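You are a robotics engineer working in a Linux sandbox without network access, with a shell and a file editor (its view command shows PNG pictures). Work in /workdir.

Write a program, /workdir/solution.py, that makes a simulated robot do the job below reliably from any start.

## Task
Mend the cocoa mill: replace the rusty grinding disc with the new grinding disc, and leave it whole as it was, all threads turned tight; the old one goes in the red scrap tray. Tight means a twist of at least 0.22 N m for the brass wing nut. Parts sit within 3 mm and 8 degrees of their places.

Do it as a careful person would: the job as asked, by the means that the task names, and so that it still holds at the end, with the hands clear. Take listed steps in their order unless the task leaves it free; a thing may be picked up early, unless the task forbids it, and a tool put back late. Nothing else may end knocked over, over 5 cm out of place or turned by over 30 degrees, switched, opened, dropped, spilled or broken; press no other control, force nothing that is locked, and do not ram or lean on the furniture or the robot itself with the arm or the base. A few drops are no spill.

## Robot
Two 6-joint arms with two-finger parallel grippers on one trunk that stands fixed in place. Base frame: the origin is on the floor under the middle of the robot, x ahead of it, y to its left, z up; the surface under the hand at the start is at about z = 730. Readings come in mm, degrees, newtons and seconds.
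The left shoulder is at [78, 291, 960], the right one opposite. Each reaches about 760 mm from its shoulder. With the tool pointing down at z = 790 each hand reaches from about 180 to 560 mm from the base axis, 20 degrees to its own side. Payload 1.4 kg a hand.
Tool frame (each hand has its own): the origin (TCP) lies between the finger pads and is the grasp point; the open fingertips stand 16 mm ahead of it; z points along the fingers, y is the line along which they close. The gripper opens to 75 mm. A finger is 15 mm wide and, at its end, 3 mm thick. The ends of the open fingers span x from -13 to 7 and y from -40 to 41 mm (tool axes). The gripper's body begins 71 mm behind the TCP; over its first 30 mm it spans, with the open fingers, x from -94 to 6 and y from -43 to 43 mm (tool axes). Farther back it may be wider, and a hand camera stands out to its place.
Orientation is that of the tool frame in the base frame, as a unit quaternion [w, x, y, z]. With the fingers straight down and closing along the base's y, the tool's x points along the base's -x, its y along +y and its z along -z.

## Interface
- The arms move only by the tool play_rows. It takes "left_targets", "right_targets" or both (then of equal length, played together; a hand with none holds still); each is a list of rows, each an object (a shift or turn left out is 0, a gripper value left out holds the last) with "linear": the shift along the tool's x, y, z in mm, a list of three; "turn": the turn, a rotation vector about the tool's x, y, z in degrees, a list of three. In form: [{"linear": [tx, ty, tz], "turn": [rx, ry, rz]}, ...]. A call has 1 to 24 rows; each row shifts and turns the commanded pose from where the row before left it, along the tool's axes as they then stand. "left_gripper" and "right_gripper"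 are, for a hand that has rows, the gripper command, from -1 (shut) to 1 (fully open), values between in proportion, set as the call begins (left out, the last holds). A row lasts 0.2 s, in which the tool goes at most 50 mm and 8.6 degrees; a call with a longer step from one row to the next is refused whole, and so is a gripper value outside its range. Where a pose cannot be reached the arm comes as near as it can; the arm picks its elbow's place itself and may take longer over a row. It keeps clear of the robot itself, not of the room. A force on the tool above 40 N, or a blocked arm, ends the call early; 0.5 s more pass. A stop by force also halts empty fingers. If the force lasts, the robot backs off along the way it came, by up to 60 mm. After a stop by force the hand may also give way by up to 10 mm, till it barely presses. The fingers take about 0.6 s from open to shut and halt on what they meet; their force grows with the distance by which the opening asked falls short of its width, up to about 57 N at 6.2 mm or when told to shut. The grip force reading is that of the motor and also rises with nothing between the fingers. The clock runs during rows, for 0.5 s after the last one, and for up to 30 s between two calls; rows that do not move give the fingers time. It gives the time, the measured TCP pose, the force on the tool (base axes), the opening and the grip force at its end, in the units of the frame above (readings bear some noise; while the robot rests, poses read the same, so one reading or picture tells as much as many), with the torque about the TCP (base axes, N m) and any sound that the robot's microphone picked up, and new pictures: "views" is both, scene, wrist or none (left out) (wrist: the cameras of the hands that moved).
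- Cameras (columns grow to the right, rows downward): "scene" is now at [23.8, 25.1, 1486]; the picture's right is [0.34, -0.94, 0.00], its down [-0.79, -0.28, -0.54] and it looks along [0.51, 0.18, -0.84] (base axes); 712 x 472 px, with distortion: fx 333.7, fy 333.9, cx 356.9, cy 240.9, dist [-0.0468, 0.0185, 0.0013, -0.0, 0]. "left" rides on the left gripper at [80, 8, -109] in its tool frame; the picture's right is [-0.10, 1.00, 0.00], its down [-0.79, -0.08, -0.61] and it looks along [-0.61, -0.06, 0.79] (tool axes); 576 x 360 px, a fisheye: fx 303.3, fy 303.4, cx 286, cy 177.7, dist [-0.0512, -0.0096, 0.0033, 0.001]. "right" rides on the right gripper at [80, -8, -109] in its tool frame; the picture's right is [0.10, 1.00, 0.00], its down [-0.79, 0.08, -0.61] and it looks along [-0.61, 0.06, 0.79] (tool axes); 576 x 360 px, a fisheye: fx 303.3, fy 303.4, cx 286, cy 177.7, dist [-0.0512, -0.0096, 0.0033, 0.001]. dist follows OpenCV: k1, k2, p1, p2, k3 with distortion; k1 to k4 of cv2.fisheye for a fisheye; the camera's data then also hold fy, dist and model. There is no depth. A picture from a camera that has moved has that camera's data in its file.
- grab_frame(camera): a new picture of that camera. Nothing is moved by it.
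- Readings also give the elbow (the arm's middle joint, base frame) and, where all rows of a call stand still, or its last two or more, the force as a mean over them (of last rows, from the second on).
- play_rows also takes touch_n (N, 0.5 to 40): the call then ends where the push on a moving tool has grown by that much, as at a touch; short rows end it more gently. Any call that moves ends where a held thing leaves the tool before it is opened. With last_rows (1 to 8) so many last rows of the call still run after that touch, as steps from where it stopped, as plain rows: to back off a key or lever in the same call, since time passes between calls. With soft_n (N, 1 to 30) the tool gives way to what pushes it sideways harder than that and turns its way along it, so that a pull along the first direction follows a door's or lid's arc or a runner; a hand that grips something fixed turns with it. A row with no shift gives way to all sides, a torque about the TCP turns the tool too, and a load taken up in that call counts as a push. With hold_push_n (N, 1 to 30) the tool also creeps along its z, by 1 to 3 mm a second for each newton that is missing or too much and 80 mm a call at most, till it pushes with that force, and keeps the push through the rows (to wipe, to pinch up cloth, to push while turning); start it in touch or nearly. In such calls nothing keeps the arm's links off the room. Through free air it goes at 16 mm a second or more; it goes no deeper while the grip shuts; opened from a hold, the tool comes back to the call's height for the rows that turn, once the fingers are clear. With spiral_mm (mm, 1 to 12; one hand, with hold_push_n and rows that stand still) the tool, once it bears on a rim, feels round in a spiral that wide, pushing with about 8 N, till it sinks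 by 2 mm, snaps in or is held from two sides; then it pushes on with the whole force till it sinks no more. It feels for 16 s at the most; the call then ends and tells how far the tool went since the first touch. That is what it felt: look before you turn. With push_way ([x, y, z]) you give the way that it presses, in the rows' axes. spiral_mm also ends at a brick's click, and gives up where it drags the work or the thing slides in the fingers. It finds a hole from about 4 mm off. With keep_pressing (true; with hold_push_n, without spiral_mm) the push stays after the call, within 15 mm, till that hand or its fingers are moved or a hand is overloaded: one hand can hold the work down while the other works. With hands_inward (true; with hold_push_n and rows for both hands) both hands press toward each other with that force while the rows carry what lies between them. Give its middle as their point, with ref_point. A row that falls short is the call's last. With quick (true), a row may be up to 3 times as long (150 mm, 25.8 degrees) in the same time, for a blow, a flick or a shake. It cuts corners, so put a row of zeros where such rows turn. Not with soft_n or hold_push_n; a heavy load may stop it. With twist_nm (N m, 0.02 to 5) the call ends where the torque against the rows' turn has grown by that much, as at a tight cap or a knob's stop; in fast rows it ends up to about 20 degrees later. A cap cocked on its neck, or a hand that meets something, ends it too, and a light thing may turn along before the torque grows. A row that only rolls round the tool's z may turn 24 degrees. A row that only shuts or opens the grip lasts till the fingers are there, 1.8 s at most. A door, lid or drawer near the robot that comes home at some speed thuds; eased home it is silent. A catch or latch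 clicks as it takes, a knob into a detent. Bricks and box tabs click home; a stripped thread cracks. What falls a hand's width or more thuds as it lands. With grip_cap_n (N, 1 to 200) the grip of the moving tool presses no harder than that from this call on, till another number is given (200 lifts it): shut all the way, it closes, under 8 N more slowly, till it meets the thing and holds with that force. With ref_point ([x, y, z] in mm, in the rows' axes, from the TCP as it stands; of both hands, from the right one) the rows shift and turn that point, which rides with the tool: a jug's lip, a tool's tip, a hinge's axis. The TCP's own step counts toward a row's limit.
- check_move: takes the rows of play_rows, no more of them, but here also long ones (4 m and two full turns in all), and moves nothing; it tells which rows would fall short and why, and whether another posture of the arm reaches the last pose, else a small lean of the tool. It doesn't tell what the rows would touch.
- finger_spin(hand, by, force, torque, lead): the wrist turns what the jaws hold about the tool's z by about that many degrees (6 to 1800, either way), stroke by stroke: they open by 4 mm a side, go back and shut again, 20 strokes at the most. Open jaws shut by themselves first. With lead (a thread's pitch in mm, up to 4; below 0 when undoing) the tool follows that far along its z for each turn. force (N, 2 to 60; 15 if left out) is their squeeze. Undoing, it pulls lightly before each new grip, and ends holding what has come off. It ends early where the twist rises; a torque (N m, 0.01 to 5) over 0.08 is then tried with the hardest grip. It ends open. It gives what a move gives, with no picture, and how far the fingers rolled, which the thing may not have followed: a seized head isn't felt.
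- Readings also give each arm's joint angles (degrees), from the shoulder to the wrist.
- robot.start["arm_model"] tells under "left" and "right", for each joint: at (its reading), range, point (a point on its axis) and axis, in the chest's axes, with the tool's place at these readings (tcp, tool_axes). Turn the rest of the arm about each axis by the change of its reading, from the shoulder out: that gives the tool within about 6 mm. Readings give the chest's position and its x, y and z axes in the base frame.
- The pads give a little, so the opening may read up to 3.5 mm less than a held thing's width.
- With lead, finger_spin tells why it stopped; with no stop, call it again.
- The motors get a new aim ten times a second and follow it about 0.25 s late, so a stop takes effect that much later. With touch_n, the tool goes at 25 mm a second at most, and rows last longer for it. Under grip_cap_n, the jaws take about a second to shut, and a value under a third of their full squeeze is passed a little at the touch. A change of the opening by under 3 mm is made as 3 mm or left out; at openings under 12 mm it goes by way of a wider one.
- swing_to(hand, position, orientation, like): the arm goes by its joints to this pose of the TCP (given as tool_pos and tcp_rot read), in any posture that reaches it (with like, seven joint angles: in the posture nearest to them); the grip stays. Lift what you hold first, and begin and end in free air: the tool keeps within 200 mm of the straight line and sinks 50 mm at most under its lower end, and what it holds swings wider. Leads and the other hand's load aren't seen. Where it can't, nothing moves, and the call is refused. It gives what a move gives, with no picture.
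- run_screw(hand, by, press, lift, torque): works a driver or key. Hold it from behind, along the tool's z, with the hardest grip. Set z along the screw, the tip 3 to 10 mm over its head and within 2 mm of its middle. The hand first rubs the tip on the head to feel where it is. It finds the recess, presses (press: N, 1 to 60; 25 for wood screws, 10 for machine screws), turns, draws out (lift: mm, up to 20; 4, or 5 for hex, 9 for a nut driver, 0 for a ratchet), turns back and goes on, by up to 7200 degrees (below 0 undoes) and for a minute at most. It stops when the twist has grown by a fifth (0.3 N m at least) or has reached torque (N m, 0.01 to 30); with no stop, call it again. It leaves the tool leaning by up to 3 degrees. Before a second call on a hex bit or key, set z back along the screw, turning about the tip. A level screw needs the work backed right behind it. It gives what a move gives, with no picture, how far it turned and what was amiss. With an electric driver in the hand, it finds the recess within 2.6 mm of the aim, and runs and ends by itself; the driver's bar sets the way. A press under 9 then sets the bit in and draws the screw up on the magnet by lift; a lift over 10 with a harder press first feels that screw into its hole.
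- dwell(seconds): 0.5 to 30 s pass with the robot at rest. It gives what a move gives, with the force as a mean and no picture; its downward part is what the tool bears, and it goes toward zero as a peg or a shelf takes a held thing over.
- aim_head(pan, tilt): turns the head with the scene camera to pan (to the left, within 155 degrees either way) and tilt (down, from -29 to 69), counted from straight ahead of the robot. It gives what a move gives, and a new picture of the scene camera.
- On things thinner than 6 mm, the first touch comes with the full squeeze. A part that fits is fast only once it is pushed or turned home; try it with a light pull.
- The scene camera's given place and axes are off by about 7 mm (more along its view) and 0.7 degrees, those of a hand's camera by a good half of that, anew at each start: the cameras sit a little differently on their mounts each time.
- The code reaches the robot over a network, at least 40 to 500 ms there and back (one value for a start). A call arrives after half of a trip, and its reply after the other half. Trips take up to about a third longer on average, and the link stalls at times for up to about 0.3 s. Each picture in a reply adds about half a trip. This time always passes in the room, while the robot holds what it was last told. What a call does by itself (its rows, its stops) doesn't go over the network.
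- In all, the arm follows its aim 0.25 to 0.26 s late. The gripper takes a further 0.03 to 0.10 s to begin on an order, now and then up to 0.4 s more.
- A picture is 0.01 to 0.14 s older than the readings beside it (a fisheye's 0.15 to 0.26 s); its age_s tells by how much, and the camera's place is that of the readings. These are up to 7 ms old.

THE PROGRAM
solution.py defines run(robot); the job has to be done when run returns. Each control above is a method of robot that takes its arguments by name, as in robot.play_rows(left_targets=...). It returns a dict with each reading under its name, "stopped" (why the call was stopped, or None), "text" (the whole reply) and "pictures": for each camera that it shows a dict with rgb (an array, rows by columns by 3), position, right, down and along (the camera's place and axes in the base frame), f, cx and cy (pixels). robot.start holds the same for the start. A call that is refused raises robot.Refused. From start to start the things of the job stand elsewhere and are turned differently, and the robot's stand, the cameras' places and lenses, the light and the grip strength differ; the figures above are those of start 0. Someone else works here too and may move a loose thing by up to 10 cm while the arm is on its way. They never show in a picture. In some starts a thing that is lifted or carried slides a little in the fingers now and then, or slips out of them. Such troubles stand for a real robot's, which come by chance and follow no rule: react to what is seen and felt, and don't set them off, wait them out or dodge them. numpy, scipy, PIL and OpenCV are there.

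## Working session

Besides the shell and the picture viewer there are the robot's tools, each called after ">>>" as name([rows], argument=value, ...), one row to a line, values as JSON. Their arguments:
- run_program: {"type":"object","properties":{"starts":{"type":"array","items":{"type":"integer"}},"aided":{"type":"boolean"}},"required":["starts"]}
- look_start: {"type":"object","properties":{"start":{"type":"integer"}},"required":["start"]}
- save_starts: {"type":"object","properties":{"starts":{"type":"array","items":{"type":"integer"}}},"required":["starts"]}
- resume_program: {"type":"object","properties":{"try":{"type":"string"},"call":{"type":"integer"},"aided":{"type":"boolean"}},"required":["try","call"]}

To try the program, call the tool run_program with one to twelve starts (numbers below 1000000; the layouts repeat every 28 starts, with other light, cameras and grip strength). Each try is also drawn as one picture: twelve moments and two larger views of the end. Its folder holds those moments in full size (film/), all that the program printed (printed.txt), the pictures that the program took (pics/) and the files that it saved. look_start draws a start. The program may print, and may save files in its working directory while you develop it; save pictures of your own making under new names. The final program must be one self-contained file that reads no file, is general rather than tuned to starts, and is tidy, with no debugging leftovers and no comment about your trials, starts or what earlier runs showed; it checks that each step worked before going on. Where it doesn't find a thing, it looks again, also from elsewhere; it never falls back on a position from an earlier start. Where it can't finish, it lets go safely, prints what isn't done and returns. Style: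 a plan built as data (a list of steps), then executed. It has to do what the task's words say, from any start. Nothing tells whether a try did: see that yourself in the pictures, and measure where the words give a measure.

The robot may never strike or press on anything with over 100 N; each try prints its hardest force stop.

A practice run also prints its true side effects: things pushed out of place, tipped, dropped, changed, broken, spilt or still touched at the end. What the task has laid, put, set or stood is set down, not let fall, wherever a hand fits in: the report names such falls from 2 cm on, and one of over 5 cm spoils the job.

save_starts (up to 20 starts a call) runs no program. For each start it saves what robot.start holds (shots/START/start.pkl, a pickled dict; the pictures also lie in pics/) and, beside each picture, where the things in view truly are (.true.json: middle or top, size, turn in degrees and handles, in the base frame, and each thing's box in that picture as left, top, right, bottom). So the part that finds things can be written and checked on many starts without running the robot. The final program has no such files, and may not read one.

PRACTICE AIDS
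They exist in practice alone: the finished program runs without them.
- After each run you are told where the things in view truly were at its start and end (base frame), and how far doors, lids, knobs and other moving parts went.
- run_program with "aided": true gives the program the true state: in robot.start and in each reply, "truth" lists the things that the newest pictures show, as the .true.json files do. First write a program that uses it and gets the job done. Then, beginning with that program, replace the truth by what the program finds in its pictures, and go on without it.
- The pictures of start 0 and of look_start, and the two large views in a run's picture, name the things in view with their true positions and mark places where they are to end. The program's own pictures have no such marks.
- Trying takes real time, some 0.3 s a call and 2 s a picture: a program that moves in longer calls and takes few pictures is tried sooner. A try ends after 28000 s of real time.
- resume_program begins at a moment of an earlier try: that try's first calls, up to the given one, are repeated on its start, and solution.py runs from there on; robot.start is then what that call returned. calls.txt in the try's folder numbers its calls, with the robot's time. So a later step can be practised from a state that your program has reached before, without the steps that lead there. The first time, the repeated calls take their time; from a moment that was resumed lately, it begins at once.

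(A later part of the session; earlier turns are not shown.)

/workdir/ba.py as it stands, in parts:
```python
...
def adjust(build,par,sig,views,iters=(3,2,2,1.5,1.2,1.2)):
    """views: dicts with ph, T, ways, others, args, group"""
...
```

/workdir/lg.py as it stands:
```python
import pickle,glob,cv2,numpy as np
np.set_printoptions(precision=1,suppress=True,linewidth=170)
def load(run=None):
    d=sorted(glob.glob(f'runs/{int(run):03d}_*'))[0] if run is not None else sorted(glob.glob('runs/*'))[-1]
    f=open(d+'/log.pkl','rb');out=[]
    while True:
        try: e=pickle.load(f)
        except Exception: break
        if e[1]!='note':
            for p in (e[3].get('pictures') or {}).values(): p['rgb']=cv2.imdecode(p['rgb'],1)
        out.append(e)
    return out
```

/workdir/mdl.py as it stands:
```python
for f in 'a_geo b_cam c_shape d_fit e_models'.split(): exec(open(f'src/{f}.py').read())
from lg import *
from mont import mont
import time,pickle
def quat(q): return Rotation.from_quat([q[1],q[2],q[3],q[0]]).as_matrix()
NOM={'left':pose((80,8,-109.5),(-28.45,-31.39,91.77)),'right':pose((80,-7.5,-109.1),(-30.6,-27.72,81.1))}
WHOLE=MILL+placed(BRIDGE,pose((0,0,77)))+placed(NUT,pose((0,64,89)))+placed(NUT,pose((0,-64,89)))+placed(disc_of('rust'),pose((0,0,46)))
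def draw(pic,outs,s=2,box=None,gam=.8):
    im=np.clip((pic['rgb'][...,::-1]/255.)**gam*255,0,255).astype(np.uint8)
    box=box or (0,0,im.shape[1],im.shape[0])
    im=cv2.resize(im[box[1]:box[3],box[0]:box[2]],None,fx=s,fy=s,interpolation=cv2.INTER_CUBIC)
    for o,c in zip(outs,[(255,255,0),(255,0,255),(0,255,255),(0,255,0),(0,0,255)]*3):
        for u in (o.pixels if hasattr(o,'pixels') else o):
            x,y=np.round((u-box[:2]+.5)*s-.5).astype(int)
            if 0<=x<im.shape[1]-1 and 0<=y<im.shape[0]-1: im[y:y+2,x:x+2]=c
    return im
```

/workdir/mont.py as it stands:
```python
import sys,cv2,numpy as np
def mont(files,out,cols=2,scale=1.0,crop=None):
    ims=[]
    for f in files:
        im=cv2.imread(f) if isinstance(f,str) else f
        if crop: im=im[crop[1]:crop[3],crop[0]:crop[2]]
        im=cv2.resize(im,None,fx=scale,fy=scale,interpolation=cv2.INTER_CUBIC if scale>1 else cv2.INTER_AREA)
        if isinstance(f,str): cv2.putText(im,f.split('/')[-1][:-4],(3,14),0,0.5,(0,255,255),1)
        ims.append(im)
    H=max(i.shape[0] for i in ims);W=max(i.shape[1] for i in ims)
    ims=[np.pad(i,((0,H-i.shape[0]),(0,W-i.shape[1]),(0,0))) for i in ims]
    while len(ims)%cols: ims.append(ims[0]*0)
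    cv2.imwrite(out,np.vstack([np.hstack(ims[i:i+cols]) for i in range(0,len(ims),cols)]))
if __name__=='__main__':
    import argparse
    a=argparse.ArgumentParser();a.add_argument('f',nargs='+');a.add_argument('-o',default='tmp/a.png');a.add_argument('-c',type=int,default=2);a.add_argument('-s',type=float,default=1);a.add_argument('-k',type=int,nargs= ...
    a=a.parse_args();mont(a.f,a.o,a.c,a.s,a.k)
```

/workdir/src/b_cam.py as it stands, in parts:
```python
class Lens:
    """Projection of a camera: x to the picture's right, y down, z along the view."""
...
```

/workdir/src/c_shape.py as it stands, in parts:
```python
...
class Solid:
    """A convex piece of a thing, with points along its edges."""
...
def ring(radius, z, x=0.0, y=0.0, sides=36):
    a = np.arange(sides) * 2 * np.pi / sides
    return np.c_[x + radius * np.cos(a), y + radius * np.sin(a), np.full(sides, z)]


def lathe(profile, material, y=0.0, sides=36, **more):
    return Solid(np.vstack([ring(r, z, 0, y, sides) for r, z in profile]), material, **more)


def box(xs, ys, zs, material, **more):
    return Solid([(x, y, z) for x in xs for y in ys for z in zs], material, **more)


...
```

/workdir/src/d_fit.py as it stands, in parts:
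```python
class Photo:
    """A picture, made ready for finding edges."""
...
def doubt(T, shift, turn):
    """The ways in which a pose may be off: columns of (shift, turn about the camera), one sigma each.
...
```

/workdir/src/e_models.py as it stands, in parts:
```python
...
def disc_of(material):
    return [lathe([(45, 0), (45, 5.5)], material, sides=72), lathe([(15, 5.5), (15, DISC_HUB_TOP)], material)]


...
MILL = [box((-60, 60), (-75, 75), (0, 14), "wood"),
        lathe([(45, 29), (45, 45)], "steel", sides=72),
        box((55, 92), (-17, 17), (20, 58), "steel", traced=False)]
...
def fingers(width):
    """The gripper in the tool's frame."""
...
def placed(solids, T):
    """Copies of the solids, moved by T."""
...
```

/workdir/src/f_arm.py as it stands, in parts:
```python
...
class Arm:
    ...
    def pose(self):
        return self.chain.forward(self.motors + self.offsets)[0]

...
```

View /workdir/tmp/a.png

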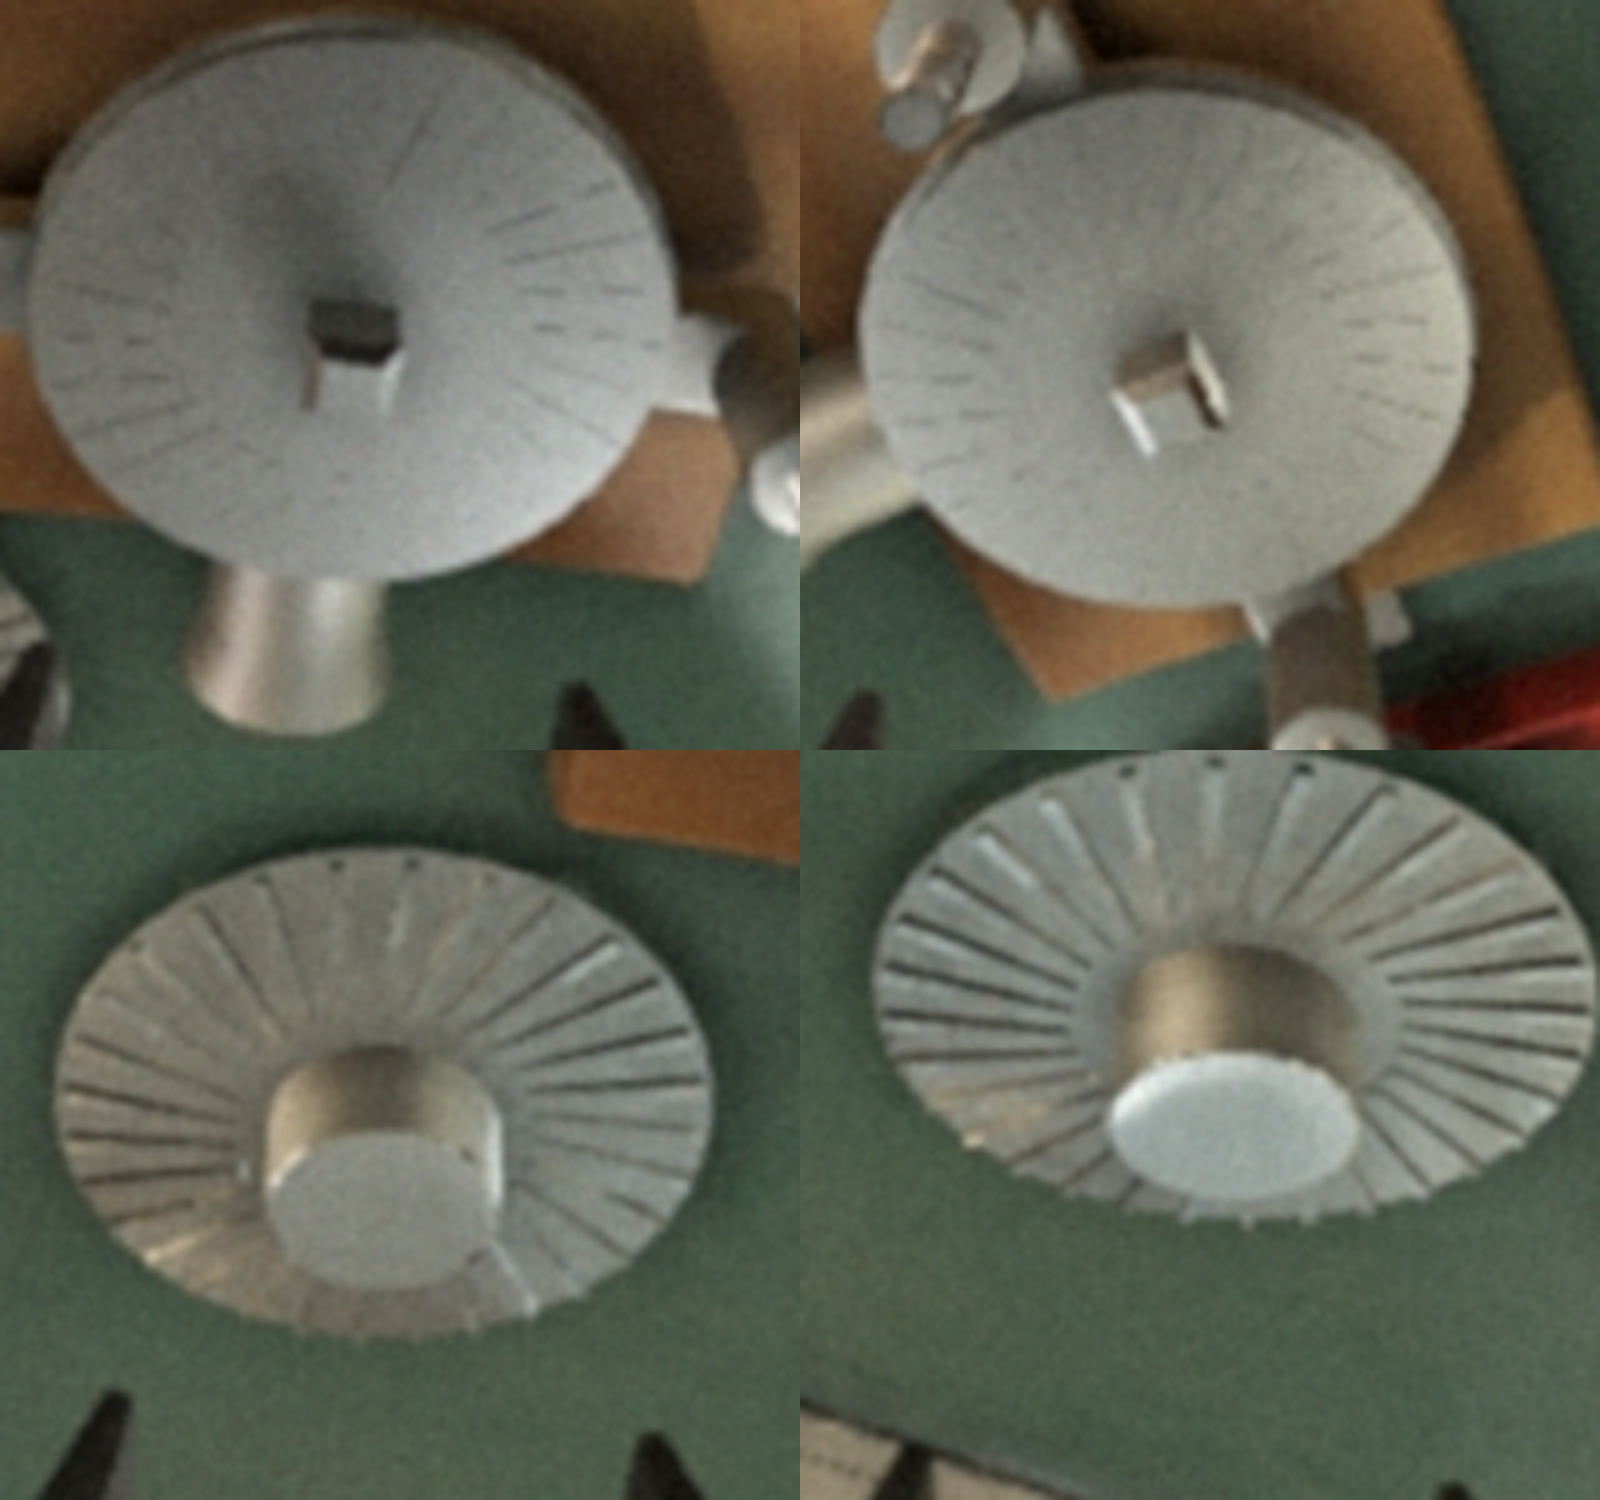

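View /workdir/tmp/b.png

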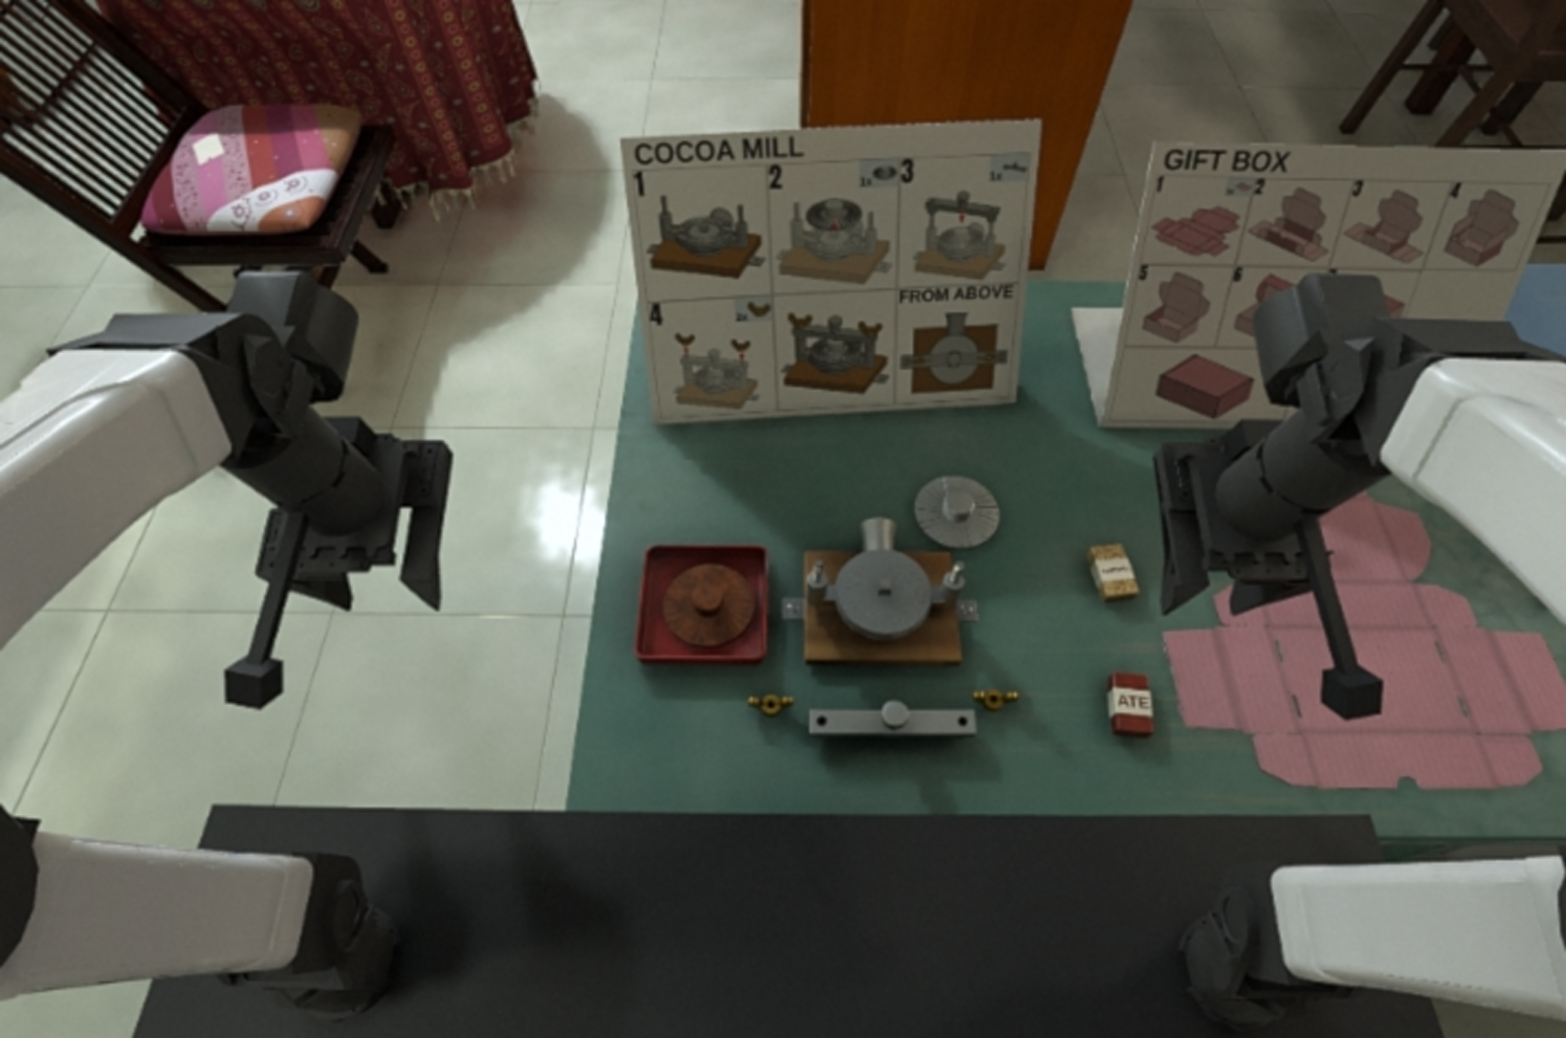

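```bash
cd /workdir && grep -E "side|held|parked|stud|no bridge|knob" runs/006_start2/printed.txt; python3 - <<'E'
from mdl import *
L=load(6)
P={n:list(r['pictures'].values())[0] for n,name,kw,r in L if name=='grab_frame'}
print([n for n in P if n>255])
E
```

```text
128 held nut
135 parked
138 stud
140 stud
252 held nut
259 parked
262 stud
264 stud
knob 23.0 [ 6.3  2.2 -0.2]
289 bridge from the side
293 bridge from the side
302 parked
305 no bridge
307 no bridge
309 no bridge
[256, 259, 262, 264, 267, 269, 271, 273, 275, 277, 279, 281, 283, 285, 289, 293, 297, 299, 302, 305, 307, 309]
```

```bash
cd /workdir && python3 - <<'E'
from mdl import *
L=load(6)
P={n:list(r['pictures'].values())[0] for n,name,kw,r in L if name=='grab_frame'}
P7={n:list(r['pictures'].values())[0] for n,name,kw,r in load(7) if name=='grab_frame'}
print(list(P7))
ims=[draw(P[n],[],1.9,(110,0,470,240)) for n in (252,256,277,283,285,289,293,305)]+[draw(P7[n],[],1.9,(110,0,470,240)) for n in (14,18,20,22)]
mont(ims,'tmp/a.png',3)
E
```

```text
[2, 5, 7, 9, 11, 14, 16, 18, 20, 22, 26, 30, 34, 36, 38, 40, 42, 45, 47]
```

View /workdir/tmp/a.png

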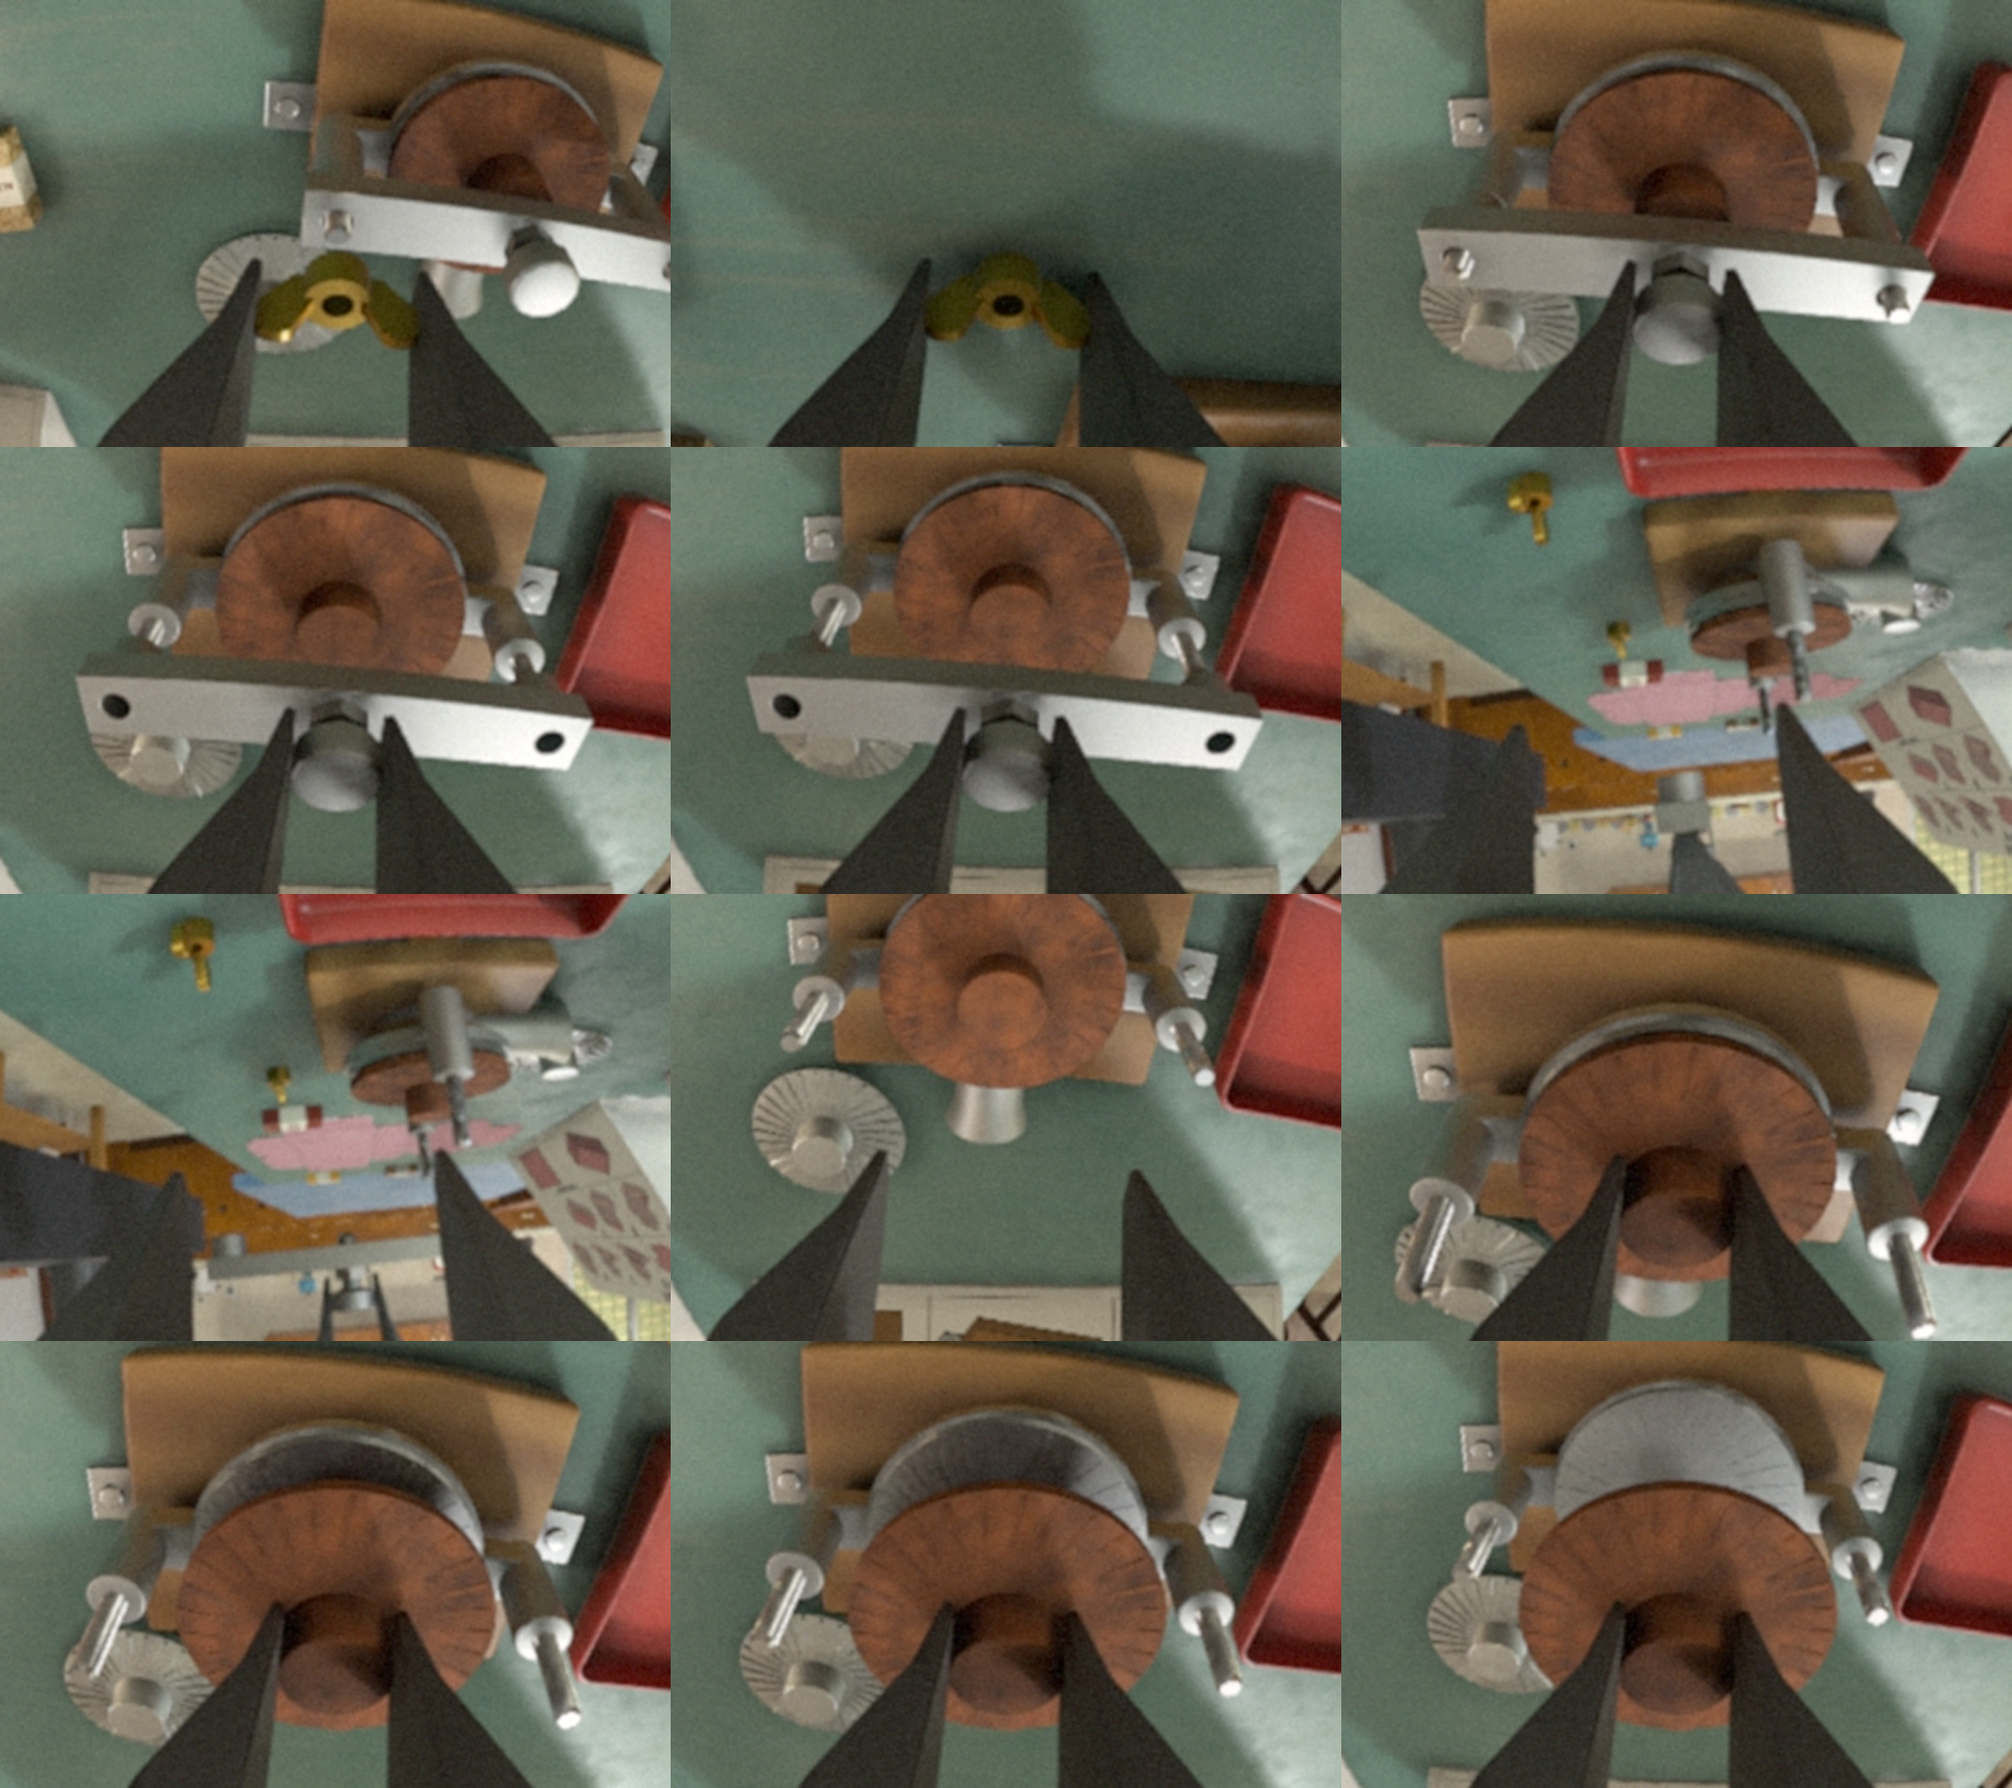

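```bash
cd /workdir && cat > t10.py <<'E'
from ba import *
def views(run,ns,args):
    L=load(run);P={n:list(r['pictures'].values())[0] for n,name,kw,r in L if name=='grab_frame'}
    N={n:d for n,name,tag,d in L if name=='note' and tag=='look'}
    out=[]
    for n in ns:
        p=P[n];d=N[n];lens=Lens(p)
        out.append(dict(ph=Photo(p,lens),T=d['C'],ways=doubt(d['X']@pose((-20,0,-60)),4,1.5),others=[(fingers(d['width']),d['X'])],args=args,group=(run,n),p=p))
    return out
def build(p,state):
    S=[box((-p['bx'],p['bx']),(-p['by'],p['by']),(0,p['bz']),'wood'),
       lathe([(p['sr'],p['s0']),(p['sr'],p['s1'])],'steel',sides=72),
       Solid(np.vstack([ring(r,x,0,0,24)[:,[2,1,0]]+(0,0,p['pz']) for r,x in ((p['pr0'],40),(p['pr1'],p['px']))]),'steel')]
    for s in (1,-1):
        S+=[box((-12,12),(s*75,s*98),(0,1.6),'steel'),lathe([(p['por'],14),(p['por'],p['poz'])],'steel',y=s*64),
            lathe([(p['str'],60),(p['str'],p['stz']-1),(p['str']-.8,p['stz'])],'steel',y=s*64,sides=24),
            box((-p['ax'],p['ax']),(s*40,s*60),(p['a0'],p['a1']),'steel')]
    if state=='empty':
        S+=[Solid([(a*h,b*h,z) for a in (1,-1) for b in (1,-1) for h,z in ((p['q'],40),(p['q'],p['q1']),(p['qt'],p['q2']))],'steel')]
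    else: S+=placed(disc_of('rust'),pose((0,0,46)))
    return S
par=dict(bx=60,by=75,bz=14,sr=45,s0=29,s1=45,pz=36,pr0=12,pr1=17,px=88,por=9.5,poz=66,str=4,stz=97,ax=8,a0=30,a1=40,q=6.5,q1=55,q2=57,qt=4.5)
V=views(7,(36,38,40,42),('empty',))+views(6,(305,307,309),('disc',))+views(7,(2,5,7,9,11),('disc',))
sig={k:2. for k in par};sig.update(bx=.3,by=.1,pz=5,px=5)
par,Z=adjust(build,par,sig,V,iters=(5,4,3,2,2,1.5,1.2,1.2))
print([round(v['score'],2) for v in V])
mont([draw(v['p'],[v['o']],2.6,(150,0,450,200)) for v in V[:5]+V[-1:]],'tmp/a.png',2)
E
python3 t10.py
```

```text
5 score 0.595 rms 0.94
4 score 0.607 rms 0.77
3 score 0.614 rms 0.65
2 score 0.617 rms 0.53
2 score 0.617 rms 0.52
1.5 score 0.618 rms 0.45
1.2 score 0.618 rms 0.40
1.2 score 0.618 rms 0.40
{'bx': 59.5, 'by': 74.9, 'bz': 14.2, 'sr': 45.1, 's0': 28.6, 's1': 45.4, 'pz': 33.7, 'pr0': 12.5, 'pr1': 18.1, 'px': 87.0, 'por': 9.4, 'poz': 65.8, 'str': 3.9, 'stz': 97.1, 'ax': 8.4, 'a0': 26.0, 'a1': 38.4, 'q': 6.1, 'q1': 56.8, 'q2': 59.0, 'qt': 3.8}
[0.6, 0.6, 0.58, 0.6, 0.62, 0.62, 0.61, 0.65, 0.64, 0.64, 0.62, 0.64]
```

View /workdir/tmp/a.png

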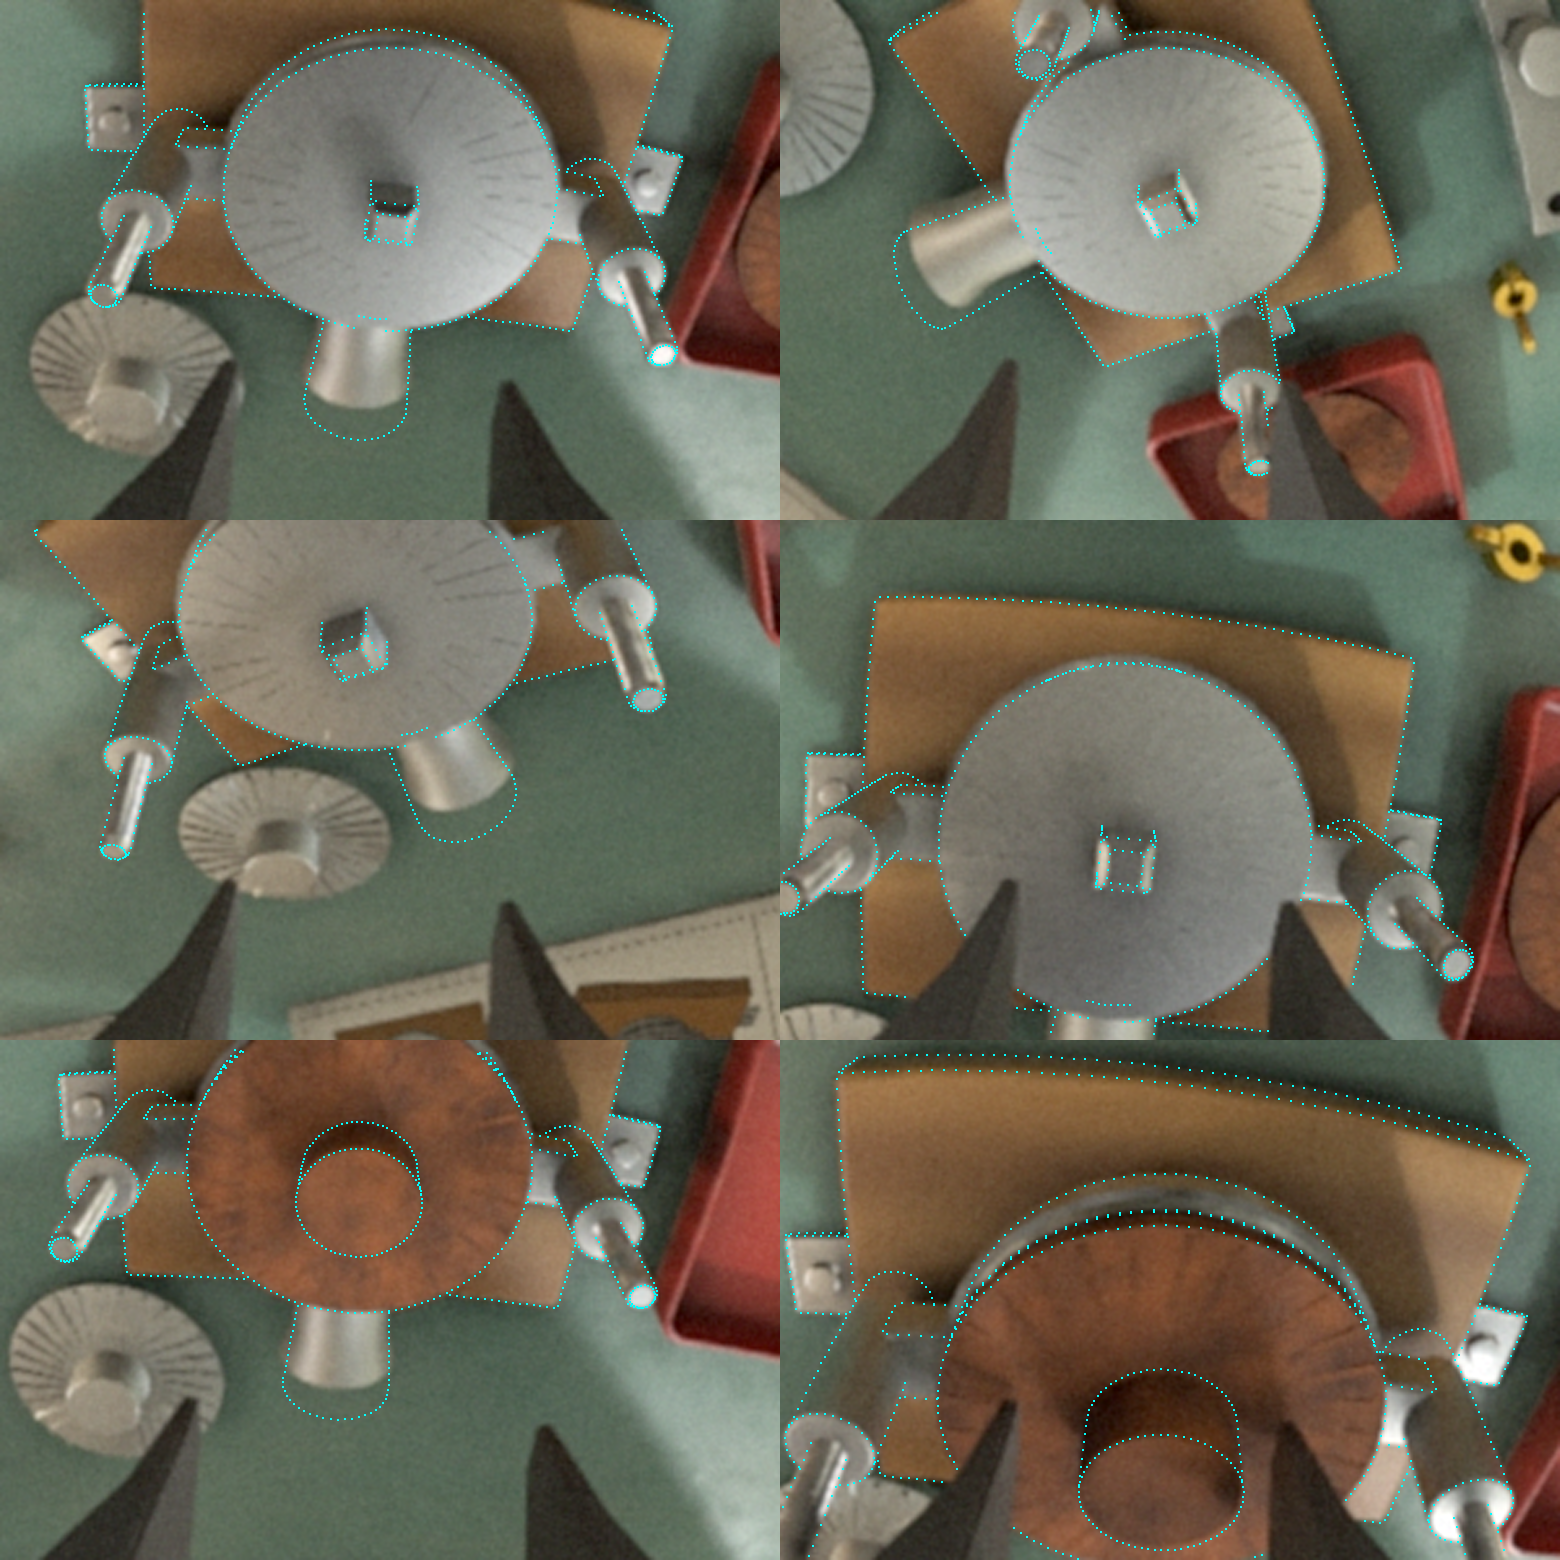

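```bash
cd /workdir && sed -i "s/lathe(\[(p\['sr'\],p\['s0'\]),(p\['sr'\],p\['s1'\])\]/lathe([(p['sr0'],p['s0']),(p['sr'],p['s1'])]/; s/px=88/px=78,sr0=45,pof=22/; s/s0=29/s0=35/; s/pz=36,pr0=12,pr1=17/pz=31,pr0=12,pr1=16/; s/(p\['por'\],14)/(p['por'],p['pof'])/; s/px=5)/px=5,pof=5,s0=4)/" t10.py && python3 t10.py | tail -3 && cat > t11.py <<'E'
from ba import *
def views(run,ns,args,guess,ways):
    L=load(run);P={n:list(r['pictures'].values())[0] for n,name,kw,r in L if name=='grab_frame'}
    N={n:d for n,name,tag,d in L if name=='note' and tag=='look'}
    out=[]
    for n in ns:
        p=P[n];d=N[n];lens=Lens(p);T=guess(d)
        out.append(dict(ph=Photo(p,lens),T=T,ways=ways(T),others=[(fingers(d['width']),d['X']),(MILL,d['C'])],args=args,group=(run,n),p=p))
    return out
def tray(p):
    c=lambda h,r,z:[(a*(h-r+r*np.cos(t)),b*(h-r+r*np.sin(t)),z) for a in (1,-1) for b in (1,-1) for t in np.linspace(0,np.pi/2,4)]
    return [Solid(c(p['h0'],p['r'],0)+c(p['h1'],p['r'],p['z']),'red')]
par=dict(h0=61,h1=62.5,r=8,z=22)
V=views(7,(36,38,42,2),(),lambda d:d['C']@pose((0,175,0)),lambda T:doubt(T,.5,.2))
par,Z=adjust(tray,par,dict(h0=3,h1=1,r=4,z=1),V,iters=(4,3,2,2,1.5))
cv2.imwrite('tmp/b.png',np.vstack([np.hstack([draw(v['p'],[v['o']],2.5,(280,0,576,240)) for v in V[i:i+2]]) for i in (0,2)]))
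E
python3 t11.py
```

```text
1.2 score 0.657 rms 0.38
{'bx': 59.5, 'by': 74.9, 'bz': 14.2, 'sr': 45.1, 's0': 39.8, 's1': 45.4, 'pz': 21.3, 'pr0': 10.8, 'pr1': 19.3, 'px': 84.0, 'sr0': 47.2, 'pof': 23.3, 'por': 9.4, 'poz': 65.8, 'str': 3.9, 'stz': 97.1, 'ax': 8.5, 'a0': 26.0, 'a1': 38.4, 'q': 6.1, 'q1': 56.8, 'q2': 59.1, 'qt': 3.8}
[0.63, 0.65, 0.63, 0.65, 0.66, 0.67, 0.64, 0.68, 0.67, 0.67, 0.66, 0.66]
4 score 0.769 rms 1.37
3 score 0.825 rms 0.74
2 score 0.834 rms 0.58
2 score 0.837 rms 0.57
1.5 score 0.840 rms 0.49
{'h0': 60.3, 'h1': 61.3, 'r': 8.2, 'z': 19.2}
```

```bash
cd /workdir && python3 -c "
from mont import mont
import cv2
a=cv2.imread('tmp/a.png');b=cv2.imread('tmp/b.png')
mont([a[:1040],b],'tmp/c.png',2,0.65)"
```

```text
(no output)
```

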